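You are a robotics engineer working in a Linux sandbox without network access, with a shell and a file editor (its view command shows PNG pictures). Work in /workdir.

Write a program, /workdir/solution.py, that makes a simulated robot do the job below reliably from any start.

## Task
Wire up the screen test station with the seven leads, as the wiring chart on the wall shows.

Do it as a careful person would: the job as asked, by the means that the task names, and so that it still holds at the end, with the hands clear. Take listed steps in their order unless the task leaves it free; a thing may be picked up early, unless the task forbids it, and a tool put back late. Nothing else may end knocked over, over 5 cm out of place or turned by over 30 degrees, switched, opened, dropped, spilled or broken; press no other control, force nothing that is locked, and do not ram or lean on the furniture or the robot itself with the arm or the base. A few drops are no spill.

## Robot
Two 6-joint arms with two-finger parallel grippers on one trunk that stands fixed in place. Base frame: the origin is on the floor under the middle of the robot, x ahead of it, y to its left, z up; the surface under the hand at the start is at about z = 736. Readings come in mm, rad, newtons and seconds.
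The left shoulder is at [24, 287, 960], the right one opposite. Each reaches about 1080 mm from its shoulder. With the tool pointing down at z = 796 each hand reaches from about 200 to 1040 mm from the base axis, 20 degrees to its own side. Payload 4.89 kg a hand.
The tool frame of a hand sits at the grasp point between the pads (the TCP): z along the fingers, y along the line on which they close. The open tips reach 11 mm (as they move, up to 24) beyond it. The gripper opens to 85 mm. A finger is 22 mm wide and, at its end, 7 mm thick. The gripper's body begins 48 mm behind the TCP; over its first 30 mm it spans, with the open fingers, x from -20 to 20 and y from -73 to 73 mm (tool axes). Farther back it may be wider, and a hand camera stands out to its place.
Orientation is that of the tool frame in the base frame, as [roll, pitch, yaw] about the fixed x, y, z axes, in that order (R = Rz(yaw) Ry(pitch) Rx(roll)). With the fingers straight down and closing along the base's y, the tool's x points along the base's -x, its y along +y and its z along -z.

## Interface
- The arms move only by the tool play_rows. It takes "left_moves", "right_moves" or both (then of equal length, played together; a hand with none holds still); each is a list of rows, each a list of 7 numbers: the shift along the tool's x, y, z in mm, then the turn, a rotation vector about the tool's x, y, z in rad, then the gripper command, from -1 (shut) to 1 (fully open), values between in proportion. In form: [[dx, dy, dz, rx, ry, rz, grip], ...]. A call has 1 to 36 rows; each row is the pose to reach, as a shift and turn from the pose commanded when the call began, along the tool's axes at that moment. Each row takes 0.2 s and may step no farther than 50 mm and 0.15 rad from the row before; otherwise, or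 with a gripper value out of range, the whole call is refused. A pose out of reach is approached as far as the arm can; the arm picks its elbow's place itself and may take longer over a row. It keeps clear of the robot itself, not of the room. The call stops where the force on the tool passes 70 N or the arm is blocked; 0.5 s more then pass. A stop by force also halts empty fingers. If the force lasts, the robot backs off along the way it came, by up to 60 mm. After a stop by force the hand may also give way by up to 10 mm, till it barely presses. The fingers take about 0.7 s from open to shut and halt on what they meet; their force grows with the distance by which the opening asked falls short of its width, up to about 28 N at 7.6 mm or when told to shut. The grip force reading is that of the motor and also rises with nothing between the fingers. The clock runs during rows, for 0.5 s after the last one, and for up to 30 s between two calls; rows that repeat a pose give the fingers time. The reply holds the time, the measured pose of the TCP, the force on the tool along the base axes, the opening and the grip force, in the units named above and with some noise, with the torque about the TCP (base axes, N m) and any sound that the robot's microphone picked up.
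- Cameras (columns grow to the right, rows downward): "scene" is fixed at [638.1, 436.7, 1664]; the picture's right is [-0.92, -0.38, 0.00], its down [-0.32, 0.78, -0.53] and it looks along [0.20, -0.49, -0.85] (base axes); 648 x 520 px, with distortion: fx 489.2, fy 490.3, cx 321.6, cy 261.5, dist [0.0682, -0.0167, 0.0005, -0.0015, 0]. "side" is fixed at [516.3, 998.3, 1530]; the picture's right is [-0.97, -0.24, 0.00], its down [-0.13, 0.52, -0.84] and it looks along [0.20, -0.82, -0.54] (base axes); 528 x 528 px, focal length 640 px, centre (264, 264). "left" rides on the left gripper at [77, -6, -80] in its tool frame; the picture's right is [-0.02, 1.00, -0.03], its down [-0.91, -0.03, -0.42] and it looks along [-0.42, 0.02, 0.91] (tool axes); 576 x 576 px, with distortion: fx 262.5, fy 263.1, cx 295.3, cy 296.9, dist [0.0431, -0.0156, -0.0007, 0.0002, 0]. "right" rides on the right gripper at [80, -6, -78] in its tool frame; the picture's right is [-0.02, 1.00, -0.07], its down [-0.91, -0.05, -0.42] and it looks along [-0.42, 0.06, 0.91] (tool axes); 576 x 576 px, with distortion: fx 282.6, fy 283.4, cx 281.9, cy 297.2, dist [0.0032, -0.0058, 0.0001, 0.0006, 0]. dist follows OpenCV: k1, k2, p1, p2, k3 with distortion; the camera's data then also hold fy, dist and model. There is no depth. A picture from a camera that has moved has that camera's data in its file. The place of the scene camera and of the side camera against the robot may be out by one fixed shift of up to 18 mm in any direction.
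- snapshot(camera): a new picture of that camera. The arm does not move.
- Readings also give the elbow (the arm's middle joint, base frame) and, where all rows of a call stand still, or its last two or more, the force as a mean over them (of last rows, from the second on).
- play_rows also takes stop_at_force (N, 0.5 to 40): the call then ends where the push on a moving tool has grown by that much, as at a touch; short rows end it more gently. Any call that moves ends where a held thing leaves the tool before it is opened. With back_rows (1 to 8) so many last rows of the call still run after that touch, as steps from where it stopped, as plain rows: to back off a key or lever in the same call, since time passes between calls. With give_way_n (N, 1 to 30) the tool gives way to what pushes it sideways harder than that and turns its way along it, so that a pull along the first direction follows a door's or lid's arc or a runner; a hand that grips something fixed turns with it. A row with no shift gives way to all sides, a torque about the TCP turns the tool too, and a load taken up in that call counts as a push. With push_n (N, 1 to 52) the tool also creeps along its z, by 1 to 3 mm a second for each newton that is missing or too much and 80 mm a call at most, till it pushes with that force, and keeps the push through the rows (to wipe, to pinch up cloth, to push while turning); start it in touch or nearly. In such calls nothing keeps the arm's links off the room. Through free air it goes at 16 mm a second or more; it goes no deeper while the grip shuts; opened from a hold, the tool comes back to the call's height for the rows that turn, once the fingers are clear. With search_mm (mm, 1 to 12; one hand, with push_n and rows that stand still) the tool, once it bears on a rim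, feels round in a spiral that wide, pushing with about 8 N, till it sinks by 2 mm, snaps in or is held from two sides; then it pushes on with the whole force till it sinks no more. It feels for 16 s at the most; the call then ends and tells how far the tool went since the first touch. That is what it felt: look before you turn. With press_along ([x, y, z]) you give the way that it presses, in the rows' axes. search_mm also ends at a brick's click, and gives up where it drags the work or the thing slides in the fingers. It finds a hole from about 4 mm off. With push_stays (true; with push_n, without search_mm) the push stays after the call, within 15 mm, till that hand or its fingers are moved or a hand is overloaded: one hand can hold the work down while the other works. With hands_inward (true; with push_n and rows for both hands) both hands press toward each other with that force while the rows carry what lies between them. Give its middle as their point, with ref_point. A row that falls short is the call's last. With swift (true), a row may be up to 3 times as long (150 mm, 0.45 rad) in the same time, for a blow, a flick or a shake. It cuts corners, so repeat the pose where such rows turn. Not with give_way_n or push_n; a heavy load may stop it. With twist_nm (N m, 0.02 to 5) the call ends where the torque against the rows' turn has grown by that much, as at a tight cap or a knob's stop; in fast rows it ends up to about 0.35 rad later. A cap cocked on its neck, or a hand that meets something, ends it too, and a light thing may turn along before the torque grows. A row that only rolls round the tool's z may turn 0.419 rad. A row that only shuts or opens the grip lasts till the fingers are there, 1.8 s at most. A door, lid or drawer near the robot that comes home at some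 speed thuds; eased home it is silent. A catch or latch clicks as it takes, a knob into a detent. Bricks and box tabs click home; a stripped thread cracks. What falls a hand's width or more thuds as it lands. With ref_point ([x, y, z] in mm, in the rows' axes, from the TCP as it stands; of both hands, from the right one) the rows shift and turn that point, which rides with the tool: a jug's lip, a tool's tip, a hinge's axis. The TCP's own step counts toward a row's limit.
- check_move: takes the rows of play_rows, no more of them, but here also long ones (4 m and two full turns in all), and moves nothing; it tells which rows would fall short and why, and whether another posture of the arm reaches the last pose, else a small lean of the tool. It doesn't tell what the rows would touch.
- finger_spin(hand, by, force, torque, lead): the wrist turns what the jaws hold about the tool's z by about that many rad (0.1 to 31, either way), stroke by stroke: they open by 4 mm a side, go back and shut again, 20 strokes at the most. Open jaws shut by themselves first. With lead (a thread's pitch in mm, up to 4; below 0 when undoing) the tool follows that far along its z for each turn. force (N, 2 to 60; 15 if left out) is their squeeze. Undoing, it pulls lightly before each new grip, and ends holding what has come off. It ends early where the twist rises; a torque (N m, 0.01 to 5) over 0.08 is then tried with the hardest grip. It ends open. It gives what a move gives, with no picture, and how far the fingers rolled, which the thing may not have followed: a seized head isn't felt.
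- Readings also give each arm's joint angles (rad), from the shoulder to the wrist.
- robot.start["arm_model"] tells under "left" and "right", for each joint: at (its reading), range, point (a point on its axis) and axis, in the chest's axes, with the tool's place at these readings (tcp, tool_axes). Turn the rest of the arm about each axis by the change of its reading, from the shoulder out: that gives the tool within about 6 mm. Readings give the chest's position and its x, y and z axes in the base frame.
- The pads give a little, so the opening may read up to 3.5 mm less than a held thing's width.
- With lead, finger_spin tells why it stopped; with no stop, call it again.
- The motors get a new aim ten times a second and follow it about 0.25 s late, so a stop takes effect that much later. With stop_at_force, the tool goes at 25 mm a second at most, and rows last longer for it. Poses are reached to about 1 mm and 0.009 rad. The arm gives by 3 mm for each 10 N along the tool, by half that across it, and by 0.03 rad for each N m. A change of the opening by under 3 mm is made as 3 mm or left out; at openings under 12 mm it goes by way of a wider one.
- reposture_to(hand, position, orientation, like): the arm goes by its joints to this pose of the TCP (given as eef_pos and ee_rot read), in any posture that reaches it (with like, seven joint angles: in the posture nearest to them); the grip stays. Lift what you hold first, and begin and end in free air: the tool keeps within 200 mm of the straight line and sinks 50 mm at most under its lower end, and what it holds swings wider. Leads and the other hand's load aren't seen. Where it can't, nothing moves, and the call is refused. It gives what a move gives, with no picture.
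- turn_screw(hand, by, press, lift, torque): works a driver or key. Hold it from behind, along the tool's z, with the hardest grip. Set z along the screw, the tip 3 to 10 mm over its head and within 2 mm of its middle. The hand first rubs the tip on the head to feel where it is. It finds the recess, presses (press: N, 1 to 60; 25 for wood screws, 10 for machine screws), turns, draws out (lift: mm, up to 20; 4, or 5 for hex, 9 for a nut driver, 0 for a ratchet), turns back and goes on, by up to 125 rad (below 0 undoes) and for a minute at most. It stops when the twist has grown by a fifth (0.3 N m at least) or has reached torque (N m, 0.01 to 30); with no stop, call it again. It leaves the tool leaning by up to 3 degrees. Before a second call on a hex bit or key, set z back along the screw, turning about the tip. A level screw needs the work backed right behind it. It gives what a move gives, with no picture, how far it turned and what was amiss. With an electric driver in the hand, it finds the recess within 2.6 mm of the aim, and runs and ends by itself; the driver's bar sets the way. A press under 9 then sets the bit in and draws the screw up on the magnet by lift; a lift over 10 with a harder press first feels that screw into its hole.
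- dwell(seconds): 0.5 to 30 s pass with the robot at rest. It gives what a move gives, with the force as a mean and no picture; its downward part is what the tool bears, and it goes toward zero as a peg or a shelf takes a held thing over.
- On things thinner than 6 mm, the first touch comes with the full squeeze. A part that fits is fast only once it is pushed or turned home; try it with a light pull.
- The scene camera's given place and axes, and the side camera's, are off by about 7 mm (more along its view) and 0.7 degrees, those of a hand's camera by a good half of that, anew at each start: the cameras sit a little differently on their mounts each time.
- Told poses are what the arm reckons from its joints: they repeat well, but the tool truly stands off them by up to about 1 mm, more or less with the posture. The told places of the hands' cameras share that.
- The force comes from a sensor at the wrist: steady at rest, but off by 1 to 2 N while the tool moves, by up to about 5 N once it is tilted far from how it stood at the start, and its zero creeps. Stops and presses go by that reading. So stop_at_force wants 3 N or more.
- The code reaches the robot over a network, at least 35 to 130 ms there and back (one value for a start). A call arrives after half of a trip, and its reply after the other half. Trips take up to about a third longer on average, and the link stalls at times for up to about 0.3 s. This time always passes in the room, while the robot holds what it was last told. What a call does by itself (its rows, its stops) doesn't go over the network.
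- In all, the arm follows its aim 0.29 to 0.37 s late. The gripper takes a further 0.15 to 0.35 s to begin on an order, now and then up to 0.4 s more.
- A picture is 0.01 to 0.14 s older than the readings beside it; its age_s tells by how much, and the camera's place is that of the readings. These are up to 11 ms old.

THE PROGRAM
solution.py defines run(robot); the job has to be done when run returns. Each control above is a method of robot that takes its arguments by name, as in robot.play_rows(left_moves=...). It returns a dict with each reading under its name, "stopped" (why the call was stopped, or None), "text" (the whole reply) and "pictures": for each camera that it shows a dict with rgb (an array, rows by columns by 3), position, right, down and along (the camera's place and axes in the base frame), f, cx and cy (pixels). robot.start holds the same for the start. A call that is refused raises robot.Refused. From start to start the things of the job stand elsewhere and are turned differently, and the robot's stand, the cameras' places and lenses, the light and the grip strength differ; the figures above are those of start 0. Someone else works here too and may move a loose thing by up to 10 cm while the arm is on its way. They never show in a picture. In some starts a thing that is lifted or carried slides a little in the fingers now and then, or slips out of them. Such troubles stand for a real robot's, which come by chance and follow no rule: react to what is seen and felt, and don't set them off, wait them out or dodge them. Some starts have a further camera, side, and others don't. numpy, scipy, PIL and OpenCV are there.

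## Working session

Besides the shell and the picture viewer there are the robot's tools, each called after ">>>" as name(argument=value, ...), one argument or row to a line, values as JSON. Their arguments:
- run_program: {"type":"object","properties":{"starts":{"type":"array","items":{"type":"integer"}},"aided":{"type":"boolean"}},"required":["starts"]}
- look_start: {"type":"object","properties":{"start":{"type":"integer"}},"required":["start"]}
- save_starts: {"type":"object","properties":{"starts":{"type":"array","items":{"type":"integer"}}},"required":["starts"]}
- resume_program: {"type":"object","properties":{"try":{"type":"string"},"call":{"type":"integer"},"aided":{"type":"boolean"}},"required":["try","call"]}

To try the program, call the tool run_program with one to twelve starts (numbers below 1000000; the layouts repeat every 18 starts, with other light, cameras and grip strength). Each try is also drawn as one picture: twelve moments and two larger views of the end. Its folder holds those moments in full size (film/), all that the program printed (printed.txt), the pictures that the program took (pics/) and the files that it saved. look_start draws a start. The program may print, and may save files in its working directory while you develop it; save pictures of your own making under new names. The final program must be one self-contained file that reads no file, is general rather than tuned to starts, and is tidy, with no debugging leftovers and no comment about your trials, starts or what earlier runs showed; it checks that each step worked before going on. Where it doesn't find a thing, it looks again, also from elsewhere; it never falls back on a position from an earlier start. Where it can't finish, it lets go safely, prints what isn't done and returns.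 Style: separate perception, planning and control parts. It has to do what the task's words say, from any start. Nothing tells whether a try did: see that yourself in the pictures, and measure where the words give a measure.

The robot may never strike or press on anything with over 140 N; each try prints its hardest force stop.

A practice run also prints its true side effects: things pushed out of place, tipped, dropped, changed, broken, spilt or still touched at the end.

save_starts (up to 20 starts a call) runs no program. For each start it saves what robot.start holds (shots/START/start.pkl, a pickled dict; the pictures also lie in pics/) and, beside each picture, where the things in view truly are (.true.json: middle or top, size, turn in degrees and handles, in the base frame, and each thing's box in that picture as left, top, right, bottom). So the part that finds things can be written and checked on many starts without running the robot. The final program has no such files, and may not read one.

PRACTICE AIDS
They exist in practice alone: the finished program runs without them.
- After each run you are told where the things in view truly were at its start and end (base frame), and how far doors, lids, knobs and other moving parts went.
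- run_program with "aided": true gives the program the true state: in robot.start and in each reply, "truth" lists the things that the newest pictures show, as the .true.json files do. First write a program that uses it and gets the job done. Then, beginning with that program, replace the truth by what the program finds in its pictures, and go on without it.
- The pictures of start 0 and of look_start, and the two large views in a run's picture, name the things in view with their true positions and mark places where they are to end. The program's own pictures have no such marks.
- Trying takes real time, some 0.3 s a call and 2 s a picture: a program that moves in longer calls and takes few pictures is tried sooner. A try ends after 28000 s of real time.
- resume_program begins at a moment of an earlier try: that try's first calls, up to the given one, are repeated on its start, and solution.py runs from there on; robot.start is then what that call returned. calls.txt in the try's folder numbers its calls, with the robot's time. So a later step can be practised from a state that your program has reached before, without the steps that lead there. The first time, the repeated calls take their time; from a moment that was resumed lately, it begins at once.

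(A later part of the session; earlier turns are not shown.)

```bash
cd /workdir && cat src/30_leads.py src/35_station.py
```

```text
# --------------------------------------------------------------------------------------
# Perception: plugs and cords
# --------------------------------------------------------------------------------------

BODY_LENGTH = 27.0
RELIEF_LENGTH = 10.0
CORD_RADIUS = 2.1
# Width and height of each plug's body, and the length of its metal tip.
PLUG_SIZES = {"red": (11.6, 11.6, 9.0), "yellow": (15.6, 9.6, 8.5),
              "green": (11.6, 11.6, 13.0), "blue": (19.3, 10.6, 8.5)}


@dataclass(eq=False)
class Plug:
    """A plug's pose: the middle of its body, and axes whose x points to its tip."""
    colour: str
    centre: np.ndarray
    axes: np.ndarray
    scale: float = 1.0
    quality: float = 0.0

    @property
    def size(self):
        return self.scale * np.array(PLUG_SIZES[self.colour])

    @property
    def is_round(self):
        return self.size[0] == self.size[1]

    @property
    def angles(self):
        """Yaw, pitch and roll, as frame() takes them."""
        return Rotation.from_matrix(self.axes).as_euler("ZYX", degrees=True) * [1, -1, 1]

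    def along(self, distance):
        return self.centre + self.scale * distance * self.axes[:, 0]

    @property
    def tip(self):
        return self.along(BODY_LENGTH / 2 + PLUG_SIZES[self.colour][2])

    @property
    def tail(self):
        return self.along(-BODY_LENGTH / 2 - RELIEF_LENGTH)

    def solids(self):
        """The corner points of the body and of the strain relief, both convex."""
        turns = np.radians(np.arange(11.25, 360, 22.5))
        circle = np.column_stack([np.zeros_like(turns), np.cos(turns), np.sin(turns)])
        width, height, _ = PLUG_SIZES[self.colour]
        radius, end = (width / 2 if self.is_round else 1.5), BODY_LENGTH / 2
        flats = np.sign(circle) * [0, width / 2 - radius, height / 2 - radius]
        bevel = 0.4 if self.is_round else 0.9
        body = [flats + circle * (radius - inset) + [side * (end - bevel + inset), 0, 0]
                for side in (-1, 1) for inset in (0, bevel)]
        relief = [circle * 3.8 - [end - 1, 0, 0], circle * 2.5 - [end + RELIEF_LENGTH, 0, 0]]
        return [self.centre + self.scale * np.vstack(rings) @ self.axes.T for rings in (body, relief)]

    def outline_distance(self, view, pixels):
        return np.minimum(*(hull_distance(view.project(solid), pixels) for solid in self.solids()))

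    def carried(self, origin, axes):
        """This plug, given in the frame (origin, axes), as seen from outside that frame."""
        return replace(self, centre=origin + axes @ self.centre, axes=axes @ self.axes)


def fit_plug(guess, views, slack, blurs=(4.0, 2.0, 0.0)):
    """Match a plug's outline to its colour in the views.

    slack tells how far the guess may be out: along and about its own axes, and in scale.
    """
    slack = np.array(slack, float)

    def moved(change):
        change = change * slack
        turn = Rotation.from_rotvec(change[3:6] * [not guess.is_round, 1, 1], degrees=True).as_matrix()
        return replace(guess, centre=guess.centre + guess.axes @ change[:3], axes=guess.axes @ turn,
                       scale=guess.scale + change[6])

    def rim_pixels(plug, view, blur):
        corners = view.project(np.vstack(plug.solids()))
        low = np.clip(corners.min(axis=0) - 12, 0, view.value.shape[::-1]).astype(int)
        high = np.clip(corners.max(axis=0) + 12, 0, view.value.shape[::-1]).astype(int)
        pixels = np.mgrid[low[0]:high[0], low[1]:high[1]].reshape(2, -1).T
        pixels = pixels[np.abs(plug.outline_distance(view, pixels)) < 2.5 + 2 * blur][::1 + int(blur)]
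        at = pixels[:, 1], pixels[:, 0]
        own = view.masks[plug.colour]
        hidden = cv2.dilate(view.coloured - own, np.ones((3, 3)))[at]
        seen = cv2.GaussianBlur(own, (0, 0), blur / 2) if blur else own
        return view, pixels, seen[at], ramp(hidden, 0.6, 0.2) * ramp(view.value[at], 0.03, 0.15) * view.clear[at]

    def mismatch(plug, rims, blur):
        return np.concatenate([
            weight * (ramp(plug.outline_distance(view, pixels), 1.1 + blur, -1.1 - blur) - seen)
            for view, pixels, seen, weight in rims])

    change = np.zeros(7)
    for blur in blurs:
        rims = [rim_pixels(moved(change), view, blur) for view in views]
        change = optimize.least_squares(lambda trial: np.append(mismatch(moved(trial), rims, blur), trial),
                                        change, method="lm", ftol=1e-4, x_scale=1.0, max_nfev=120).x
    plug = moved(change)
    rims = [rim_pixels(plug, view, 0.0) for view in views]
    wrong = np.sum(np.abs(mismatch(plug, rims, 0.0)) > 0.5)
    return replace(plug, quality=1.0 - 2.0 * (wrong + 1) / (sum(rim[3].sum() for rim in rims) + 2))


def coverage(plug, views):
    """The share of a plug's body that shows its colour; what hides it counts in part."""
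    points = plug.centre + 0.75 * (plug.solids()[0][None] - plug.centre)
    own, coloured, clear = np.hstack([[view.sample(image, points)[0] for image in
                                       (view.masks[plug.colour], view.coloured, view.clear)] for view in views])
    return np.mean(np.maximum((own + coloured) / 2, 0.75 * (1 - clear)))


@functools.cache
def plug_templates(colour, yaw):
    """Where, seen from above, a plug's colour must be and where it must not be; 1 mm cells."""
    cells = lattice(np.zeros(3), [1, 0, 0], span(32), [0, 1, 0], span(32)) @ frame(yaw)
    along, across, half, end = cells[..., 0], np.abs(cells[..., 1]), PLUG_SIZES[colour][0] / 2, BODY_LENGTH / 2
    regions = ((np.abs(along) < end - 0.5) & (across < half - 0.3),
               (np.abs(along + end + 8) < 7) & (across < 2.2),
               (np.abs(along - end - 6) < 3.5) & (across < half),
               (np.abs(along + end + 7) < 4) & (across > 4.8) & (across < max(half, 7.5)),
               (np.abs(along) < end) & (np.abs(across - half - 3) < 1.5))
    body, tail, front, shoulders, sides = (region / np.float32(region.sum()) for region in regions)
    return 0.8 * body + 0.2 * tail, 0.5 * front + 0.2 * shoulders + 0.3 * sides


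def spot_plugs(view, points, colours, seated):
    """Loose plugs that a view shows on a level plane of points, 1 mm apart along base x and y."""
    free = np.ones_like(view.value)
    for solid in (solid for plug in seated for solid in replace(plug, scale=1.15).solids()):
        view.blank(free, solid)
    coloured, *layers = cv2.split(view.sample(
        np.dstack([view.coloured] + [view.masks[colour] * free for colour in colours]), points))
    yaws, found = np.arange(-180, 180, 7.5), []
    for colour, own in zip(colours, layers):
        thick = cv2.distanceTransform((own > 0.5).astype(np.uint8), cv2.DIST_L2, 5) > 3.7
        patches, _ = ndimage.label(cv2.dilate(thick.astype(np.uint8), np.ones((15, 15))))
        maybe, own = np.pad(0.4 * own + 0.6 * coloured, 32), np.pad(own, 32)
        for rows, columns in ndimage.find_objects(patches):
            window = np.s_[rows.start:rows.stop + 64, columns.start:columns.stop + 64]
            scores = []
            for inside, outside in (plug_templates(colour, yaw) for yaw in yaws):
                covered, shown, spilt = (cv2.matchTemplate(image[window], template, cv2.TM_CCORR)
                                         for image, template in ((maybe, inside), (own, inside), (own, outside)))
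                scores.append(np.minimum(covered, 1.6 * shown) - spilt)
            best, turn = np.max(scores, axis=0), np.argmax(scores, axis=0)
            for at in map(tuple, np.argwhere((best > 0.5) & (best == ndimage.maximum_filter(best, 9)))):
                found.append(Plug(colour, points[rows, columns][at].copy(), frame(yaws[turn[at]]),
                                  quality=float(best[at])))
    return found


def distinct(plugs):
    """The plugs, best first, without those that repeat a better one."""
    kept = []
    for plug in sorted(plugs, key=lambda plug: -plug.quality):
        if not any(other.colour == plug.colour
                   and np.all(np.abs((plug.centre - other.centre) @ other.axes) < [22, 0.75 * other.size[0], 9])
                   for other in kept):
            kept.append(plug)
    return kept


def cord_courses(plug, views):
    """Yields the likeliest courses of a plug's cord and their costs, 4 mm longer each time."""
    images = [0.3 * view.masks[plug.colour] + 0.7 * view.coloured for view in views]
    turns = np.arange(-24, 25, 8.0)
    courses, headings, costs = plug.tail[None, None], plug.angles[:1] + 180, np.zeros(1)
    while True:
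        headings = headings[:, None] + turns
        ways = np.exp(1j * np.radians(headings))
        ends = courses[:, -1:] + 4.0 * np.dstack([ways.real, ways.imag, 0 * headings])
        shown = np.max([view.sample(image, ends) for view, image in zip(views, images)], axis=0)
        costs = (costs[:, None] + (turns / 40) ** 2 + 3 * (1 - shown)).ravel()
        headings, ends, order = headings.ravel(), ends.reshape(-1, 3), np.argsort(costs)
        states = np.rint(np.column_stack([ends[:, :2] / 2, headings / 16])) @ [1e6, 1e3, 1]
        keep = order[np.sort(np.unique(states[order], return_index=True)[1])[:250]]
        courses = np.concatenate([courses[keep // len(turns)], ends[keep, None]], axis=1)
        headings, costs = headings[keep], costs[keep]
        yield courses, costs


def cord_links(plug, plugs, views):
    """For each of the plugs, how badly a cord from this one leads to it; 0 to 1."""
    tails, least = np.array([other.tail for other in plugs]), np.ones(len(plugs))
    for courses, costs in itertools.islice(cord_courses(plug, views), 50, 130):
        misses = np.linalg.norm(courses[:, -1:] - tails, axis=-1)
        least = np.minimum(least, (costs[:, None] + 3 * misses).min(axis=0) / 150)
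    return least


# --------------------------------------------------------------------------------------
# Perception: the station and what lies before it
# --------------------------------------------------------------------------------------

SOCKET_HEIGHT = 38.8
DEVICE_HEIGHT = 82.0


@dataclass(eq=False)
class Socket:
    device: str
    index: int
    lead: tuple
    filled: bool = False
    home_gap: float = None
    presses: int = 0

    def __str__(self):
        return f"{self.lead[0]} lead {self.lead[1]} in the {self.device}"


@dataclass(eq=False)
class End:
    """A loose end of a lead: where its plug was last known to be, and how it has fared."""
    lead: tuple
    plug: Plug
    seen: bool = False
    overlaid: bool = False
    tries: int = 0
    failed_holds: list = field(default_factory=list)


class Station:
    """The row of devices. panels and table hold what each hand has measured for itself.

    Its own frame lies on the table under the generator's middle socket, x into the devices.
    """

    def __init__(self, panels):
        generator = panels["left"]["pattern generator"]
        self.panels, self.scale = panels, generator.scale
        self.yaw, self.axes = generator.yaw, frame(generator.yaw)
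        self.origin = generator.middle - SOCKET_HEIGHT * UP
        self.table = dict.fromkeys(HANDS, self.origin[2])
        self.sockets = [Socket(device, *entry) for device, row in CHART.items() for entry in enumerate(row)]
        self.left_end, self.right_end = self.lane(self.sockets[0]), self.lane(self.sockets[-1])

    def point(self, ahead, left, up=0.0):
        return self.origin + self.axes @ [ahead, left, up]

    def local(self, points):
        return (points - self.origin) @ self.axes

    def hands(self, socket):
        return [hand for hand in HANDS if socket.device in self.panels[hand]]

    def seat(self, socket, hand=None):
        """The pose of a plug that is home in the socket."""
        panel = self.panels[hand or self.hands(socket)[0]][socket.device]
        axes = frame(panel.yaw)
        return Plug(socket.lead[0], panel.point(socket.index) - self.scale * BODY_LENGTH / 2 * axes[:, 0],
                    axes, self.scale)

    def lane(self, socket):
        """How far to the left a socket lies."""
        return self.local(self.seat(socket).centre)[1]

    def sockets_of(self, lead):
        return [socket for socket in self.sockets if socket.lead == lead]

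    def seated(self):
        return [self.seat(socket) for socket in self.sockets if socket.filled]

    def obstacles(self):
        """Points on the devices' fronts and tops, and on the plugs that stand out from them."""
        row = self.axes[:, 1], np.arange(self.right_end - 45, self.left_end + 50, 6.0)
        front = lattice(self.origin, *row, UP, np.arange(DEVICE_HEIGHT, 0, -8.0))
        top = lattice(self.point(0, 0, DEVICE_HEIGHT + 10), *row, self.axes[:, 0], np.arange(20, 140, 15.0))
        plugs = [lattice(plug.centre, plug.axes[:, 0], np.arange(-13.5, 14, 5), plug.axes[:, 1],
                         plug.size[0] * span(0.5, 0.5)) for plug in self.seated()]
        tails = [plug.along(-distance) for plug in self.seated() for distance in (18, 23)]
        return np.vstack([part.reshape(-1, 3) for part in (front, top, *plugs, *tails)])


def seat_gap(views, seat):
    """How far a plug stands out from its seat; infinite if it is not there."""
    views = sorted(views, key=lambda view: np.linalg.norm(view.position - seat.centre))[:2]
    plug = fit_plug(seat, views, [6, 1.5, 0.3, 1, 3, 10, 1e-3], (2.0, 0.0))
    gap = (seat.along(BODY_LENGTH / 2) - plug.along(BODY_LENGTH / 2)) @ seat.axes[:, 0]
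    return gap if gap > -5 and coverage(plug, views) > 0.6 else np.inf


def find_loose_plugs(views, station, colours):
    """The plugs that lie before the station, as if they lay flat on the table; best first."""
    found = []
    for view in views:
        points = lattice([*view.position[:2], station.origin[2] + 7], [1, 0, 0], np.arange(-70, 290.0),
                         [0, 1, 0], span(290))
        for plug in spot_plugs(view, points, colours, station.seated()):
            ahead, left, _ = station.local(plug.centre)
            if ahead < 25 and station.right_end - 260 < left < station.left_end + 230:
                slant = np.linalg.norm((plug.centre - view.position)[:2])
                found.append(replace(plug, quality=plug.quality - slant / 5000))
    return distinct(found)


def name_ends(plugs, views, station):
    """Pair the plugs by their cords, and give each lead to the nearest sockets of its colour."""
    ends = [End(socket.lead, station.seat(socket)) for socket in station.sockets]
    for colour in COLOURS:
        own = [end for end in ends if end.lead[0] == colour]
        found = [plug for plug in plugs if plug.colour == colour][:len(own)]
        links = np.array([cord_links(plug, found, views) for plug in found])
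        print(colour, [(station.local(p.centre)[:2], round(p.quality, 2)) for p in found], (100 * links).astype(int).tolist())  #D

        def cost(choice):
            way = sum(np.linalg.norm(end.plug.centre - plug.centre) for end, plug in zip(choice, found))
            return way / 1000 + sum(min(links[i, j], links[j, i]) - 0.7
                                    for i, j in itertools.combinations(range(len(found)), 2)
                                    if choice[i].lead == choice[j].lead)

        for end, plug in zip(min(itertools.permutations(own, len(found)), key=cost), found):
            for other in own:
                if other.lead == end.lead and not other.seen:
                    other.plug = plug
            end.seen = True
    return ends


def track_ends(ends, plugs):
    """Match newly found plugs to the ends, so that as few as possible have moved."""
    for colour in COLOURS:
        own = [end for end in ends if end.lead[0] == colour]
        found = [plug for plug in plugs if plug.colour == colour]
        costs = [[np.log1p(np.linalg.norm((plug.centre - end.plug.centre)[:2]) / 15) - 10 * plug.quality
                  - 0.1 * end.seen for plug in found] for end in own]
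        pairs = dict(zip(*optimize.linear_sum_assignment(np.reshape(costs, (len(own), len(found))))))
        for at, end in enumerate(own):
            end.seen = at in pairs
            if end.seen:
                end.plug = found[pairs[at]]


def measure_plug(rough, views, station):
    """A plug's full pose from close views, the last from above; None if it is not there."""
    points = lattice(rough.centre, [1, 0, 0], span(70), [0, 1, 0], span(70))
    near = [plug for plug in distinct(spot_plugs(views[-1], points, [rough.colour], station.seated()))
            if np.linalg.norm(plug.centre - rough.centre) < 45]
    if not near:
        return None
    plug = max(near, key=lambda plug: plug.quality - np.linalg.norm(plug.centre - rough.centre) / 60)
    sight = views[-1].position - plug.centre
    guesses = [replace(plug, centre=plug.centre + sight * rise / sight[2], axes=plug.axes @ frame(0, pitch, roll),
                       scale=station.scale, quality=-(rise + abs(pitch) + abs(roll)) / 2000)
               for rise in np.arange(-1.5, 48, 3) for pitch in (0, -20, 20, -40, 40)
               for roll in ((0,) if plug.is_round else (0, -45, 45, 90))]
    guess = max(guesses, key=lambda guess: coverage(guess, views) + guess.quality)
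    print("guess", station.local(guess.centre), guess.angles, round(plug.quality, 2), round(coverage(guess, views), 2))  #D
    return fit_plug(guess, views, [3, 3, 3, 15, 10, 10, 0.002], (2.0, 0.0))


def settle_plug(plug, views, table):
    """Refine a plug's pose, and lay it on the table if it lies flat as far as the views tell."""
    plug = fit_plug(plug, views, [3, 3, 3, 15, 10, 10, 0.002], (0.0,))
    yaw, pitch, roll = plug.angles
    lying = table + plug.size[1] / 2
    print("settle", plug.colour, "dz %.2f" % (plug.centre[2] - lying), plug.angles, round(plug.scale, 3), round(plug.quality, 2))  #D
    if abs(pitch) > 3.5 or abs(roll) > 15 or plug.centre[2] > lying + 1.2:
        return plug
    flat = replace(plug, centre=np.append(plug.centre[:2], lying), axes=frame(yaw))
    return fit_plug(flat, views, [3, 3, 1e-3, 1e-3, 1e-3, 10, 1e-3], (0.0,))


def table_map(views, station):
    """Places on the table before the sockets, and how far each lies from anything on it."""
    cell = 2.0
    points = lattice(station.origin, station.axes[:, 0], np.arange(-460, -20, cell),
                     station.axes[:, 1], np.arange(station.right_end - 100, station.left_end + 60, cell))
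    busy = np.max([view.sample(view.busy * view.clear, points) for view in views], axis=0)
    free = np.pad(busy[1:-1, 1:-1] < 0.5, 1).astype(np.uint8)
    return points, cell * cv2.distanceTransform(free, cv2.DIST_L2, 5)


def plug_in_hand(held, view, position, axes):
    """Where the hand's own camera sees a held plug, in the tool's frame."""
    seen = fit_plug(held.carried(position, axes), [view], [3, 1, 0.05, 0.05, 0.05, 2, 1e-3], (2.0, 0.0))
    return seen.carried(-axes.T @ position, axes.T)
```

```bash
cd /workdir && cat src/40_planning.py src/50_control.py
```

```text
# --------------------------------------------------------------------------------------
# Planning
# --------------------------------------------------------------------------------------

LEAN = 12.0             # forward lean of the fingers, which keeps the hand off the devices
TURN_LIMIT = 115.0      # how far the wrist turns the tool from straight ahead
TRAVEL_HEIGHT = 135.0   # of the TCP over the table, clear of the devices
CARRY_HEIGHT = 62.0     # of a held plug over the table, clear of the plugs that are in
CORD_SLACK = 320.0      # how far a lead's ends may be apart without a pull
LOOP_DEPTH = 228.0      # how far from the devices a plugged lead hangs
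WALL_ROOM = 70.0        # how far the wrist may pass the last socket toward the side wall


@dataclass
class Grasp:
    """A pose of the tool around a plug or its cord. Only a firm one serves to plug in.

    With an entry (a shift in the tool's axes) the fingers come down there, shut, and push
    the cords that hang over the plug aside before they open.
    """
    hold: int
    position: np.ndarray
    axes: np.ndarray
    opening: float
    firm: bool
    cost: float = 0.0
    entry: np.ndarray = None


def panel_poses(hand, outer, inner):
    """Camera places and tool axes that show the sockets between two points from all sides."""
    side = side_of(hand)
    for share, yaw, pitch, roll in ((0.85, 0, 35, 0), (0.7, -40, 35, 0), (0.6, -30, 20, 30), (0.5, 0, 10, 0),
                                    (0.5, 0, 42, 0), (0.4, 30, 20, -30), (0.4, 45, 35, 0), (0.3, 15, 30, 25),
                                    (0.3, -15, 30, -25), (0.1, 0, 35, 0)):
        axes = tool_frame(side * yaw, pitch, side * roll)
        yield outer + share * (inner - outer) + 10 * UP - axes @ [-86.0, 0.0, 175.0], axes


def survey_poses(station, hand, round_):
    """Poses that overlook a hand's half of the table, other ones in each round; the last is its rest."""
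    back, shift, height, lean = ((200, 0, 290, 5), (150, 60, 260, 0), (260, -50, 220, 20))[round_ % 3]
    places = [(back, 110 + shift, height, lean), (back, 330 + shift, height, lean), (480, 260, 380, 5)]
    return [(station.point(-back, side_of(hand) * left, height), tool_frame(station.yaw, lean))
            for back, left, height, lean in places]


def close_poses(station, hand, plug):
    """Poses that show a plug from both sides and then from above."""
    ahead, left, _ = station.local(plug.centre)
    return [(station.point(ahead - back, max(left + side_of(hand) * aside, station.right_end - WALL_ROOM), 195),
             tool_frame(station.yaw, 5)) for back, aside in ((115, -140), (115, 140), (35, 0))]


def tool_pose(held, plug):
    """The tool's pose that brings a held plug to where plug is."""
    axes = plug.axes @ held.axes.T
    return plug.centre - axes @ held.centre, axes


def stretch(hand, plug):
    """The arm's overreach when it holds a plug there."""
    return overreach(hand, plug.centre + 20 * UP, tool_frame(plug.angles[0], LEAN))


def hindrance(station, ends, plug):
    """How much the lead with these ends, dragged to its sockets and plugged in, hinders taking a loose plug."""
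    lanes = [station.lane(socket) for socket in station.sockets_of(ends[0].lead)]
    ahead, left, _ = station.local(plug.centre)
    turns = np.linspace(0, np.pi, 90)
    distance = np.hypot(ahead + LOOP_DEPTH * np.sin(turns),
                        left - np.mean(lanes) - np.ptp(lanes) / 2 * np.cos(turns)).min()
    lanes += [station.local(end.plug.centre)[1] for end in ends]
    crossed = min(lanes) < left < max(lanes) and ahead > -LOOP_DEPTH
    return (max(ramp(distance, 45, 10), 0.4 * crossed) * (1 + ramp(ahead, -130, -180))
            + ramp(distance, 65, 35) * ramp(ahead, -90, -55))


def first_lead(station, ends):
    """The lead to work on: one that is half in, else the first in the order that buries plugs least.
    A lead that keeps failing waits for the others."""
    leads = {end.lead: [other for other in ends if other.lead == end.lead] for end in ends if end.seen}
    ranks = {lead: (sum(end.tries for end in own) // 6, len(own), -sum(end.seen for end in own))
             for lead, own in leads.items()}
    due = [lead for lead in leads if ranks[lead] == min(ranks.values())]
    waiting = [end for lead in due for end in leads[lead]]
    harm = np.array([[hindrance(station, leads[lead], end.plug) for end in waiting] for lead in due])
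    places = np.array(list(itertools.permutations(range(len(due)))))
    earlier = places[:, :, None] < places[:, None, [due.index(end.lead) for end in waiting]]
    place = places[np.sum((earlier * harm).sum(axis=1) ** 1.5, axis=1).argmin()]
    print("order", [due[k][0][0] + due[k][1][0] for k in np.argsort(place)], [(due[i][0][0] + e.lead[0][0] + e.lead[1][0], round(harm[i, j], 1)) for i in range(len(due)) for j, e in enumerate(waiting) if place[i] < place[due.index(e.lead)] and harm[i, j] > 0.45])  #D
    return due[place.argmin()]


def next_step(station, ends):
    """The end to take next and its socket, such that a lead's two plugs need not pass each other."""
    lead = first_lead(station, ends)
    own, sockets = [end for end in ends if end.lead == lead and end.seen], station.sockets_of(lead)

    def cost(step):
        end, socket = step
        total, side = 70.0 * end.tries, 1 if socket is sockets[0] else -1
        for mate in (mate for mate in own if mate is not end):
            across = end.plug.axes[:, 1] + mate.plug.axes[:, 1] + station.axes[:, 1]
            crossed = side * (end.plug.centre - mate.plug.centre) @ across < 0
            ahead, left, _ = station.local(mate.plug.centre)
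            total += 400 * crossed - np.clip(side * (station.lane(socket) - left), 0, 150) + 0.3 * ahead
        return total

    return min(((end, socket) for end in own for socket in sockets if not socket.filled), key=cost)


def best_hand(station, plug, socket):
    """The hand that best reaches a plug, and its socket too if it can."""
    def cost(hand):
        if hand not in station.hands(socket):
            return 1000 * (stretch(hand, plug) > 0) + 500 + stretch(hand, plug)
        worst = max(stretch(hand, plug), stretch(hand, station.seat(socket, hand)))
        return 1000 * (stretch(hand, plug) > 0) + 500 * (worst > 0) + worst

    return min(HANDS, key=cost)


def hand_hits(points, position, axes, opening):
    """Whether the hand or its camera meets any of the points on its way down to this pose."""
    x, y, z = ((points - position) @ axes).T
    rise = fingertip_reach(opening) - z
    depth = np.interp(rise, [36, 42, 88, 100], [12.5, 22, 22, 42])
    width = opening / 2 + np.interp(rise, [16, 22, 36, 42, 52, 92], [9, 15, 17, 26, 40, 66])
    camera = (x > 0) & (x < 118) & (np.abs(y) < 35) & (z < -55)
    return np.any(camera | (rise > -2) & (np.abs(x) < depth) & (np.abs(y) < width))


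def lowest_fingertip(axes, opening):
    """How far the lowest corner of the fingers lies below the TCP."""
    return np.abs(axes[2]) @ [11.0, opening / 2 + 7.0, fingertip_reach(opening)]


def holds(plug, views):
    """Where a plug or its cord may be pinched: (point, heading, width, firm, cost)."""
    yaw, pitch, roll = plug.angles
    level = -25 < pitch < 15 and abs(roll) < 22 and abs(yaw) < TURN_LIMIT and plug.quality > 0.6
    width = np.ptp(plug.solids()[0] @ frame(yaw)[:, 1])
    for along in (-3, -6.5, -10, 5, 13):
        firm = level and along < 0
        yield plug.along(along), yaw, width, firm, abs(along + 3) / 8 + 3 * (not firm)
    course = next(itertools.islice(cord_courses(plug, views[-1:]), 22, None))[0][0]
    for at in range(1, 21, 2):
        way = course[max(at - 2, 0)] - course[at + 2]
        yield course[at], np.degrees(np.arctan2(way[1], way[0])), 8.0, False, 3 + at / 10


def clutter(views, colour, fingertips, axes):
    """What takes up the fingers' plane over their tips: each cell's rise and its place across the
    fingers, and whether anything is there, and anything of another colour."""
    rises, xs, ys = np.arange(-2, 50, 2.0), span(11, 2.2), span(48)
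    points = np.vstack([lattice(fingertips - rise * axes[:, 2], axes[:, 0], xs, axes[:, 1], ys) for rise in rises])
    free = np.max([view.sample(np.dstack([view.busy, view.coloured - view.masks[colour]]) < 0.5 * view.clear[..., None],
                               points) for view in views], axis=0)
    return rises, ys, *np.moveaxis((free < 0.5).reshape(len(rises), len(xs), len(ys), 2), -1, 0)


def is_overlaid(plug, views):
    """Whether a cord lies over a plug's tip or just before it."""
    points = np.vstack([lattice(plug.centre + rise * UP, plug.axes[:, 0], np.arange(21, 36.0), frame(plug.angles[0])[:, 1],
                                span(plug.size[0] / 2)) for rise in np.arange(6, 36, 2.0)])
    return np.sum(np.min([view.sample(view.coloured, points) for view in views], axis=0) > 0.5) > 40


def ways_down(cells, width, top):
    """Yields (opening, entry, cost) for the ways to get the fingers round a thing of that width,
    whose top they clear by that rise."""
    rises, ys, anything, foreign = cells
    beyond, low, high = np.abs(ys) - width / 2, rises < max(top - 6, 1), rises > top - 2

    def blocked(levels, under, between):
        return (anything[levels].any(axis=0)[:, under].sum() + foreign[levels].any(axis=0)[:, between].sum()) * 0.73

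    parting = min((blocked(high, (np.abs(ys - aside) < 10) & (beyond > 1), np.abs(ys - aside) < 10)
                   + 0.8 + abs(abs(aside) - 20) / 30, aside) for aside in np.arange(-38, 39, 2.0))
    for spare in (3.5, 2.2):
        under, tight = (beyond > spare - 0.3) & (beyond < spare + 8), (3.5 - spare) / 2
        for levels, entry, cost in ((rises > -3, None, 0.0), (low, np.array([0, parting[1], -top]), parting[0])):
            yield width + 2 * spare, entry, (cost + tight + blocked(levels, under, [])
                                             + blocked(levels, [], beyond < 2) / 3)


def plan_grasp(plug, views, station, hand, failed_holds, others):
    """The best grasp whose fingers come down beside the plug on nothing else, or None."""
    obstacles, overlaid, grasps = station.obstacles(), is_overlaid(plug, views), []
    tips = np.reshape([other.along(along) + side * (other.size[0] / 2 - 3) * other.axes[:, 1]
                       for other in others for along in (16, 21) for side in (-1, 1)], (-1, 3))
    for hold, (point, yaw, width, firm, cost) in enumerate(holds(plug, views)):
        yaw, is_cord = yaw if abs(yaw) < TURN_LIMIT else wrap(yaw + 180), width < 9
        usual = max(LEAN + plug.angles[1], 0) if firm else 4.0
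        for lean, roll in ((usual, 0), (24, 0), (LEAN, 22), (LEAN, -22)):
            axes = tool_frame(yaw, lean, roll)
            headroom = point[2] - station.table[hand] - 0.6 - lowest_fingertip(axes, width + 7)
            position = point + min(headroom / -axes[2, 2], 7.0 - fingertip_reach(width) + 25 * is_cord) * axes[:, 2]
            if (overreach(hand, position, axes) > 12 or hand_hits(obstacles, position, axes, width + 7)
                    or station.local(position - 242 * axes[:, 2])[1] < station.right_end - WALL_ROOM - 15):
                continue
            top = (point[2] + 2 if is_cord else plug.solids()[0][:, 2].max()) + 1.3
            cells = clutter(views, plug.colour, position + fingertip_reach(width) * axes[:, 2], axes)
            cost += 4 * failed_holds.count(hold) + 3 * (lean != usual or roll != 0) + 20 * (roll != 0 and is_cord)
            for opening, entry, way in ways_down(
                    cells, width, (top - position[2] + lowest_fingertip(axes, width)) / -axes[2, 2]):
                if entry is None or not (roll or hand_hits(obstacles, position + axes @ entry, axes, 0.0)):
                    way += 6 * hand_hits(tips, position, axes, opening) + 1.5 * (overlaid and entry is None)
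                    grasps.append(Grasp(hold, position, axes, opening, firm and lean == usual and not roll,
                                        cost + way, entry))
            break
    print("grasps", overlaid, " ".join("%d:%s" % (h, "/".join("%.1f" % min([g.cost for g in grasps if g.hold == h and (g.entry is None) == e] or [99]) for e in (True, False))) for h in sorted({g.hold for g in grasps})))  #D
    return min(grasps, key=lambda grasp: grasp.cost, default=None)


def grasp_behind(plug):
    """The grasp on the strain relief of a plug in its socket, from which the fingers push on its body."""
    axes = plug.axes @ tool_frame(0, LEAN)
    return Grasp(0, plug.along(-BODY_LENGTH / 2 - 14) + (6 - fingertip_reach(0)) * axes[:, 2], axes,
                 plug.size[0] + 8, True)


def plan_put_down(station, views, hand, held, start, anchor, socket):
    """The tool's pose that lays a held plug, now at start, on a clear spot on the way to its socket,
    turned toward the devices. anchor is the lead's other end."""
    points, room = table_map(views, station)
    axes = tool_pose(held, start)[1]
    yaw, _, roll = start.angles
    tool_yaw = np.degrees(np.arctan2(-axes[0, 1], axes[1, 1]))
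    turn = np.clip(tool_yaw + station.yaw - yaw, -TURN_LIMIT, TURN_LIMIT) - tool_yaw
    tip_over = 0.0 if start.is_round or abs(roll) < 40 else -40.0 * np.sign(roll)
    axes = frame(yaw + turn, 0, tip_over) @ frame(-yaw) @ tool_frame(tool_yaw, 8.0)
    positions = points - axes @ held.centre
    positions[..., 2] = station.table[hand] + lowest_fingertip(axes, held.size[0] + 7) + 1.5

    def distance(place):
        return np.linalg.norm((points - place)[..., :2], axis=-1)

    ahead, left, _ = np.moveaxis(station.local(points), -1, 0)
    cost = (8 * np.maximum(30 - room, 0) + 5 * np.maximum(distance(anchor) - CORD_SLACK, 0)
            + 50 * np.maximum(overreach(hand, positions, axes), 0)
            + 0.6 * distance(start.centre) + 3 * np.maximum(ahead + 100, 0)
            + (0.3 if hand in station.hands(socket) else 1.0) * np.abs(left - station.lane(socket)))
    print("park", station.local(points.reshape(-1, 3)[cost.argmin()]), room.ravel()[cost.argmin()], round(turn), tip_over)  #D
    return positions.reshape(-1, 3)[cost.argmin()], axes


# --------------------------------------------------------------------------------------
# Control
# --------------------------------------------------------------------------------------

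PINCH_FORCE = 16.0      # N; the push that a plug takes without sliding in the fingers
PRESS_FORCE = 50.0      # N; the hardest push on a plug's back


class Arm:
    """One arm with its gripper and camera. readings is shared by both arms."""

    def __init__(self, robot, hand, readings):
        self.robot, self.hand, self.readings = robot, hand, readings
        self.opening = 85.0
        self.mount = np.zeros(6)
        self.sounds = []
        self.eye = self.axes.T @ (self.look().position - self.position)

    @property
    def position(self):
        return np.array(self.readings[self.hand + "_eef_pos"], float)

    @property
    def axes(self):
        return Rotation.from_euler("xyz", self.readings[self.hand + "_ee_rot"]).as_matrix()

    @property
    def force(self):
        return np.array(self.readings[self.hand + "_contact_force"], float)

    @property
    def width(self):
        return float(self.readings[self.hand + "_grip_width"])

    @property
    def holding(self):
        return self.opening == 0.0 and self.width > 1.5

    def look(self):
        picture = self.robot.snapshot(camera=self.hand)["pictures"][self.hand]
        return View(picture, self.mount, gripper_parts(self.position, self.axes, self.width))

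    def play(self, steps, **options):
        """Play (shift, turn) steps in the tool's axes; returns why they stopped, or None."""
        grip = float(np.clip(self.opening / 42.5 - 1.0, -1.0, 1.0))
        rows = [[*map(float, shift), *map(float, turn), grip] for shift, turn in steps]
        reply = self.robot.play_rows(**{self.hand + "_moves": rows}, **options)
        self.readings.update(reply)
        self.sounds += [line for line in reply["text"].splitlines() if line.startswith("heard")]
        if reply["stopped"] or "heard" in reply["text"]: print("   >>", reply["stopped"], self.force, self.sounds[-2:])  #D
        return reply["stopped"]

    def follow(self, poses, stride=40.0, rest=1, **options):
        """Go through (position, axes) poses in straight lines, then rest for some rows."""
        origin, axes = self.position, self.axes
        path, here, turned = [], origin, axes
        for there, target in poses:
            turn = Rotation.from_matrix(turned.T @ target).as_rotvec()
            count = int(max(np.linalg.norm(there - here) / stride, np.linalg.norm(turn) / 0.12)) + 1
            path += [(here + share * (there - here), turned @ Rotation.from_rotvec(share * turn).as_matrix())
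                     for share in np.arange(1, count + 1) / count]
            here, turned = there, target
        path += path[-1:] * rest
        for first in range(0, len(path), 36):
            part = path[first:first + 36]
            stopped = self.play([(axes.T @ (place - origin), Rotation.from_matrix(axes.T @ turned).as_rotvec())
                                 for place, turned in part], **options)
            if stopped:
                return stopped
            origin, axes = part[-1]
        return None

    def move(self, position, axes, **options):
        return self.follow([(np.asarray(position, float), axes)], **options)

    def shift(self, offset, **options):
        return self.move(self.position + offset, self.axes, **options)

    def grip(self, opening):
        self.opening = opening
        return self.play([(np.zeros(3), np.zeros(3))] * 2)

    def rise(self, height, **options):
        """Draw the tool back along the fingers till the TCP is at least that high."""
        fingers = self.axes[:, 2]
        return self.shift(fingers * max(height - self.position[2], 0.0) / fingers[2], **options)

    def look_from(self, eye, axes):
        """A picture with the tool in these axes and the camera as near to eye as the arm reaches."""
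        position = eye - axes @ self.eye
        outward = from_shoulder(self.hand, position, axes) * [1, 1, 0]
        self.move(position - max(overreach(self.hand, position, axes), 0) * outward / np.linalg.norm(outward), axes)
        return self.look()


def feel_table(arm, spot):
    """The table's height at a clear spot, by a light touch; None if it is not felt."""
    arm.opening = 20.0
    axes, over = tool_frame(), spot + (fingertip_reach(arm.opening) + 4) * UP
    arm.move(over + 40 * UP, axes)
    height = None
    if not arm.move(over, axes, stride=5, stop_at_force=5):
        idle = arm.force
        for _ in range(8):
            arm.shift(-1.5 * UP)
            print("   touch", (arm.position[2] - lowest_fingertip(arm.axes, arm.width) - spot[2]).round(2), arm.force - idle)  #D
            if (arm.force - idle)[2] > 2.5:
                height = arm.position[2] - lowest_fingertip(arm.axes, arm.width)
                break
    arm.rise(spot[2] + TRAVEL_HEIGHT)
    return height


def hover(arm, grasp):
    """Bring the fingers over the place where they are to go down."""
    arm.opening, target = grasp.opening, grasp.position
    if grasp.entry is not None:
        arm.opening, target = 0.0, target + grasp.entry[1] * grasp.axes[:, 1]
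    arm.follow([(target - back * grasp.axes[:, 2], grasp.axes) for back in (110, 56)], stride=30)


def close_on(arm, grasp):
    """Go down around a plug or its cord and pinch it; returns whether something is held."""
    if grasp.entry is not None:
        way = [(grasp.position + grasp.axes @ (grasp.entry * [1, share, 1]), grasp.axes) for share in (1, 1, 1, 0)]
        if arm.follow(way, stride=5, stop_at_force=5):
            print("! parting stopped", arm.axes.T @ (arm.position - grasp.position), grasp.entry)  #D
            return False
        arm.grip(grasp.opening)
        print("parted", grasp.entry, arm.force)  #D
    arm.move(grasp.position, grasp.axes, stride=5, stop_at_force=5)
    short = np.linalg.norm(grasp.position - arm.position)
    print("down", arm.axes.T @ (arm.position - grasp.position), arm.force, "opening %.1f/%.1f" % (arm.width, grasp.opening))  #D
    if short < 4.5:
        arm.grip(0.0)
    return arm.holding


def ease_off(arm):
    """Give way to whatever pulls on the hand."""
    for _ in range(4):
        if np.linalg.norm(arm.force) > 3:
            arm.shift(6 * arm.force / np.linalg.norm(arm.force), stop_at_force=5)


def carry(arm, poses):
    """Move a held lead gently, and ease off where it snags; returns whether it arrived."""
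    if not arm.follow(poses, stride=15, stop_at_force=7):
        return arm.holding
    print("! carry stopped", arm.readings["stopped"][11:70], arm.force, arm.width)  #D
    ease_off(arm)
    return False


def let_go(arm, obstacles, height):
    """Open, so widely that no springy cord stays in the fingers, and rise; shake off a cord that catches."""
    def open_to(widest):
        least = max(arm.width + 8 * arm.holding, 13.0)
        arm.grip(next((opening for opening in np.arange(widest, least, -4)
                       if not hand_hits(obstacles, arm.position, arm.axes, opening)), least))

    open_to(max(arm.width + 12, 26.0))
    for opening in (13.0, 45.0, 13.0, 60.0, 13.0):
        if not arm.rise(max(height - 45, arm.position[2] + 20), stride=15, stop_at_force=5):
            break
        print("! caught", arm.force, arm.position)  #D
        pull = arm.force * [1, 1, 0]
        ease_off(arm)
        arm.grip(13.0)
        open_to(opening)
        arm.shift(20 * pull / max(np.linalg.norm(pull), 1.0), stop_at_force=4)
    open_to(60.0)
    arm.rise(height, stride=15, stop_at_force=5)


def push_home(arm, held, seat, limit, searches=0):
    """Push a held plug along its socket till it clicks, slides in the fingers or takes the force limit.
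    Returns whether it clicked, and how far it still is from its seat."""
    ahead, idle, extra = seat.axes[:, 0], arm.force, 2
    arm.sounds.clear()
    for _ in range(50):
        error = seat.axes.T @ (seat.tip - held.carried(arm.position, arm.axes).tip)
        push, clicked = (idle - arm.force) @ ahead, any("snap" in sound or "click" in sound for sound in arm.sounds)
        print("   push", -error, seat.axes.T @ (arm.force - idle), arm.width, clicked)  #D
        extra -= clicked
        if push > 11 and error[0] > held.size[2] - 2.5 and searches and not clicked:
            searches -= 1
            arm.play([(np.zeros(3), np.zeros(3))] * 5, push_n=limit, search_mm=5,
                     press_along=[float(part) for part in arm.axes.T @ ahead])
            print("searched", held.colour, [l for l in arm.readings["text"].splitlines() if "first touch" in l])  #D
        elif extra < 0 or push > limit + 4 * clicked or error[0] < -1.5 or not arm.holding:
            break
        else:
            steer = 0.6 * (error[0] > held.size[2] + 1.5 and push < 2)
            arm.shift(seat.axes @ [1.5, *steer * error[1:]], rest=0)
    for _ in range(6):
        if (idle - arm.force) @ ahead > 3:
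            arm.shift(-min(0.3 * (idle - arm.force) @ ahead, 6.0) * ahead, rest=0)
    print("   rest", seat.axes.T @ (held.carried(arm.position, arm.axes).tip - seat.tip), seat.axes.T @ (arm.force - idle))  #D
    if not clicked: print("! no click", held.colour, error, round(push), limit)  #D
    return clicked, error[0]


def press_home(arm, plug, seat):
    """Push on the back of a plug that sticks in its socket, harder than a pinch could hold it."""
    if close_on(arm, grasp_behind(plug)):
        touching = replace(plug, centre=plug.along(-4.0))
        push_home(arm, touching.carried(-arm.axes.T @ arm.position, arm.axes.T), seat, PRESS_FORCE)
```

```bash
cd /workdir && cat src/60_job.py
```

```text
# --------------------------------------------------------------------------------------
# The job
# --------------------------------------------------------------------------------------

PANELS_OF = {"left": ("driver A", "pattern generator"), "right": ("pattern generator", "driver B", "light meter")}
MOST_STEPS = 36


class Job:
    def __init__(self, robot):
        readings = dict(robot.start)
        self.arms = {hand: Arm(robot, hand, readings) for hand in HANDS}
        self.station = None
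        self.ends = None
        self.views = []
        self.proud = []

    def stand_clear(self, arm):
        arm.opening = 20.0
        arm.move([450.0, side_of(arm.hand) * 290.0, 1040.0], tool_frame())

    def measure_panels(self, arm):
        """Find the panels on a hand's side and measure them with its camera; None if that fails."""
        side, views = side_of(arm.hand), []
        for x, lean in ((620, 25), (540, 30), (690, 25)):
            views += [arm.look_from(np.array([x, side * y, 990.0]), tool_frame(0, lean)) for y in (310, 170, 30)]
            panels = find_panels(views, PANELS_OF[arm.hand])
            if panels:
                outer = panels["driver A" if side > 0 else "light meter"].point(0)
                inner = panels["pattern generator"].point(3 + side)
                views += [arm.look_from(*pose) for pose in panel_poses(arm.hand, outer, inner)]
                arm.rise(950.0)
                sightings = calibrate(views, panels)
                print("sightings", sightings)  #D
                if min(sightings) >= 3 and sum(sightings) >= 40:
                    return panels
                arm.mount[:] = 0.0
        return None

    def find_station(self):
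        panels = {}
        for hand, arm in self.arms.items():
            panels[hand] = self.measure_panels(arm)
            self.stand_clear(arm)
        if all(panels.values()):
            self.station = Station(panels)

    def feel_table(self):
        points, room = table_map(self.views, self.station)
        for hand, arm in self.arms.items():
            wish = self.station.point(-110, side_of(hand) * 150)
            score = 20 * np.minimum(room, 30) - np.linalg.norm(points - wish, axis=-1)
            height = feel_table(arm, points.reshape(-1, 3)[score.argmax()])
            print("table", hand, height, self.station.origin[2])  #D
            if height is not None and abs(height - self.station.origin[2]) < 2.5:
                self.station.table[hand] = height
            self.stand_clear(arm)

    def survey(self):
        """Look over the table and the sockets, from other places too while something is amiss."""
        station = self.station
        doubts = {socket: np.inf for socket in station.sockets if socket.filled}
        for round_ in range(3):
            self.views = [arm.look_from(*pose) for arm in sorted(self.arms.values(), key=lambda arm: arm.position[2])
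                          for pose in survey_poses(station, arm.hand, round_)]
            doubts = {socket: seat_gap(self.views, station.seat(socket)) for socket in doubts}
            print("gaps", " ".join("%s%s%.1f" % (s.lead[0][0], s.device[0], g) for s, g in doubts.items()))  #D
            for socket, gap in doubts.items():
                if socket.home_gap is None:
                    socket.home_gap = np.clip(gap, -0.7, 0.8 + socket.presses)
            doubts = {socket: gap for socket, gap in doubts.items() if gap > socket.home_gap + 1.5}
            if doubts: print("! doubts", round_, [(str(s), round(g, 1)) for s, g in doubts.items()])  #D
            for socket in [socket for socket, gap in doubts.items() if round_ and gap > station.seat(socket).size[2]]:
                del doubts[socket]
                socket.filled = False
                self.ends.append(End(socket.lead, station.seat(socket)))
            self.proud = [(socket, gap) for socket, gap in doubts.items()]
            plugs = [plug for plug in find_loose_plugs(self.views, station, list(COLOURS))
                     if plug.quality > 0.62 - 0.06 * round_]
            if self.ends is None:
                self.ends = name_ends(plugs, self.views, station)
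            track_ends(self.ends, plugs)
            print("FILLED", "".join(str(int(s.filled)) for s in station.sockets))  #D
            print("survey", len(plugs), " ".join("%s%s(%d,%d,%d|%d)" % (e.lead[0][0], e.lead[1][0], *station.local(e.plug.centre)[:2], e.plug.angles[0], 100 * e.plug.quality * e.seen) for e in self.ends), "extra", [(p.colour, station.local(p.centre)[:2], round(p.quality, 2)) for p in plugs if all(e.plug is not p for e in self.ends)])  #D
            if all(end.seen for end in self.ends) and (round_ or not doubts):
                return

    def take(self, arm, end):
        """Pick up a loose end; returns its plug in the tool's frame (or None) and whether it sits firmly."""
        station = self.station
        views = [arm.look_from(*pose) for pose in close_poses(station, arm.hand, end.plug)]
        plug = measure_plug(end.plug, views, station)
        others = [other.plug for other in self.ends if other.seen and plug
                  and np.linalg.norm((other.plug.centre - plug.centre)[:2]) > 8 and other is not end]
        grasp = plug and plan_grasp(plug, views, station, arm.hand, end.failed_holds, others)
        if not grasp:
            print("! no plug" if not plug else "! no grasp", end.lead)  #D
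            return None, False
        print("plug", station.local(plug.centre), plug.angles, round(plug.quality, 2), "hold", grasp.hold, grasp.firm, round(grasp.cost, 1), grasp.entry)  #D
        end.overlaid = is_overlaid(plug, views) or not grasp.firm
        hover(arm, grasp)
        views.append(arm.look())
        if coverage(plug, views[-1:]) < min(coverage(plug, views[:-1]) - 0.3, 0.55):
            print("! moved", end.lead, coverage(plug, views[-1:]))  #D
            return None, False
        plug = settle_plug(plug, views, station.table[arm.hand])
        if not close_on(arm, grasp):
            print("! missed", end.lead, grasp.hold, arm.width)  #D
            end.failed_holds.append(grasp.hold)
            return None, False
        held = plug.carried(-arm.axes.T @ arm.position, arm.axes.T)
        firm = grasp.firm and abs(arm.width - plug.size[0]) < 1.5
        print("held", held.centre, "width %.1f/%.1f" % (arm.width, plug.size[0]), firm)  #D
        if grasp.cost > 7 or firm != grasp.firm: print("! rough", end.lead, grasp.hold, round(grasp.cost, 1), arm.width)  #D
        if firm:
            pitch = np.degrees(np.arcsin(-held.axes[2, 0]))
            held = replace(held, centre=held.centre * [1, 0, 1], axes=tool_frame() @ frame(0, pitch))
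        return held, firm

    def lift(self, arm, held, end):
        """Draw a held plug out from under what may lie over it, and raise it; returns whether that went well."""
        station, plug = self.station, held.carried(arm.position, arm.axes)
        out = -30.0 * plug.axes[:, 0] * [1, 1, 0] * (end.overlaid and plug.axes[0, 0] > 0.2)
        end.overlaid = False
        if any(np.linalg.norm((seated.centre - plug.along(10))[:2]) < 45 for seated in station.seated()):
            out -= max(station.local(plug.tip + out)[0] + 50, 0) * station.axes[:, 0]
        ahead, _, height = station.local(plug.centre + out)
        up = out + arm.axes[:, 2] * (CARRY_HEIGHT - height) / arm.axes[2, 2]
        back = up - max(ahead + 60, 0) * station.axes[:, 0]
        return carry(arm, [(arm.position + shift, arm.axes) for shift in (3 * UP, out + 4 * UP, up, back)])

    def plug_in(self, arm, held, end, socket):
        """Bring a firmly held plug from the table into its socket; returns whether it is in."""
        seat = self.station.seat(socket, arm.hand)
        first = plug_in_hand(held, arm.look(), arm.position, arm.axes)
        position, axes = tool_pose(held, seat)
        before = -(held.size[2] + 5) * seat.axes[:, 0]
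        over = (CARRY_HEIGHT - SOCKET_HEIGHT) * UP - 55 * seat.axes[:, 0]
        way = [(position + shift, axes) for shift in (over, (over + before) / 2 * [1, 1, 0], before)]
        if not (self.lift(arm, held, end) and carry(arm, way)):
            return False
        now = plug_in_hand(held, arm.look(), arm.position, arm.axes)
        print("inhand", first.tip - held.tip, round(first.quality, 2), now.tip - held.tip, round(now.quality, 2), arm.width)  #D
        if np.linalg.norm(now.tip - first.tip) > 2.5: print("! slid", str(socket), now.tip - first.tip)  #D
        if np.linalg.norm(now.tip - first.tip) > 4:
            return False
        arm.move(position + before, axes)
        clicked, gap = push_home(arm, held, seat, PINCH_FORCE, searches=2)
        if not clicked and gap > held.size[2] - 2.5:
            carry(arm, [(arm.position + before, arm.axes)])
            return False
        if not clicked:
            arm.grip(held.size[0] + 8)
            press_home(arm, replace(seat, centre=seat.along(-6.0)), seat)
        return True

    def put_down(self, arm, held, end, socket):
        """Lay a held plug where it can be taken well."""
        station = self.station
        others = [other.plug for other in self.ends if other.lead == end.lead and other is not end]
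        others += [station.seat(twin) for twin in station.sockets_of(end.lead) if twin.filled]
        position, axes = plan_put_down(station, self.views, arm.hand, held, held.carried(arm.position, arm.axes),
                                       others[0].centre, socket)
        if carry(arm, [(np.append(position[:2], arm.position[2]), axes)]):
            end.failed_holds.clear()
        if arm.holding:
            arm.shift((position[2] - arm.position[2]) * UP, stride=5, stop_at_force=4)

    def attempt(self, end, socket):
        """Plug one end in, or else lay it where the next attempt has it easier."""
        station, obstacles = self.station, self.station.obstacles()
        end.tries += 1
        arm = self.arms[best_hand(station, end.plug, socket)]
        print("STEP", end.lead, station.local(end.plug.centre), "->", socket.device, arm.hand)  #D
        held, firm = self.take(arm, end)
        if (firm and arm.hand in station.hands(socket) and stretch(arm.hand, station.seat(socket)) < 10
                and self.plug_in(arm, held, end, socket)):
            socket.filled, socket.home_gap = True, None
            self.ends.remove(end)
        elif held:
            if arm.holding:
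                self.lift(arm, held, end)
            if arm.holding:
                self.put_down(arm, held, end, socket)
            end.plug = held.carried(arm.position, arm.axes)
        let_go(arm, obstacles, station.origin[2] + TRAVEL_HEIGHT)

    def press_again(self, socket, gap):
        """Push a plug back in that has come part of the way out."""
        station = self.station
        arm = self.arms[best_hand(station, station.seat(socket), socket)]
        print("! STEP press", str(socket), gap, arm.hand)  #D
        seat = station.seat(socket, arm.hand)
        plug = replace(seat, centre=seat.along(-gap - 1.5))
        socket.filled, socket.home_gap, socket.presses = False, None, socket.presses + 1
        hover(arm, grasp_behind(plug))
        press_home(arm, plug, seat)
        let_go(arm, station.obstacles(), station.origin[2] + TRAVEL_HEIGHT)
        socket.filled = True

    def work(self):
        for arm in self.arms.values():
            self.stand_clear(arm)
        self.find_station()
        if self.station is None:
            return
        print("EXACT", ({h: a.mount.tolist() for h, a in self.arms.items()}, {h: {n: (p.middle.tolist(), float(p.yaw), float(p.scale)) for n, p in P.items()} for h, P in self.station.panels.items()}))  #D
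        self.survey()
        self.feel_table()
        for _ in range(MOST_STEPS):
            if self.proud:
                self.press_again(*self.proud[0])
            elif any(end.seen for end in self.ends):
                self.attempt(*next_step(self.station, self.ends))
            else:
                print("! steps", _)  #D
                return
            self.survey()

    def report(self):
        if self.station is None:
            print("Not done: the station's sockets were not found, so no lead is plugged in.")
        elif all(socket.filled for socket in self.station.sockets):
            print("All seven leads are plugged in as the chart shows.")
        else:
            print("Not done:", "; ".join(str(socket) for socket in self.station.sockets if not socket.filled))


def run(robot):
    job = Job(robot)
    job.work()
    job.report()
```

```bash
cd /workdir && python3 w/build.py dev && cat w/build.py
```

```text
import glob,sys,re
src=''.join(open(f).read() for f in sorted(glob.glob('/workdir/src/*.py')))
mode=sys.argv[1] if len(sys.argv)>1 else 'lib'
if mode=='final':
    src=''.join(l for l in src.splitlines(True) if not l.rstrip().endswith('#D'))
    open('/workdir/solution.py','w').write(src)
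else:
    open('/workdir/w/sol.py','w').write(src)
    if mode=='dev':
        open('/workdir/solution.py','w').write(src+''.join(open(f).read() for f in sys.argv[2:])+open('/workdir/w/rec.py').read())
```

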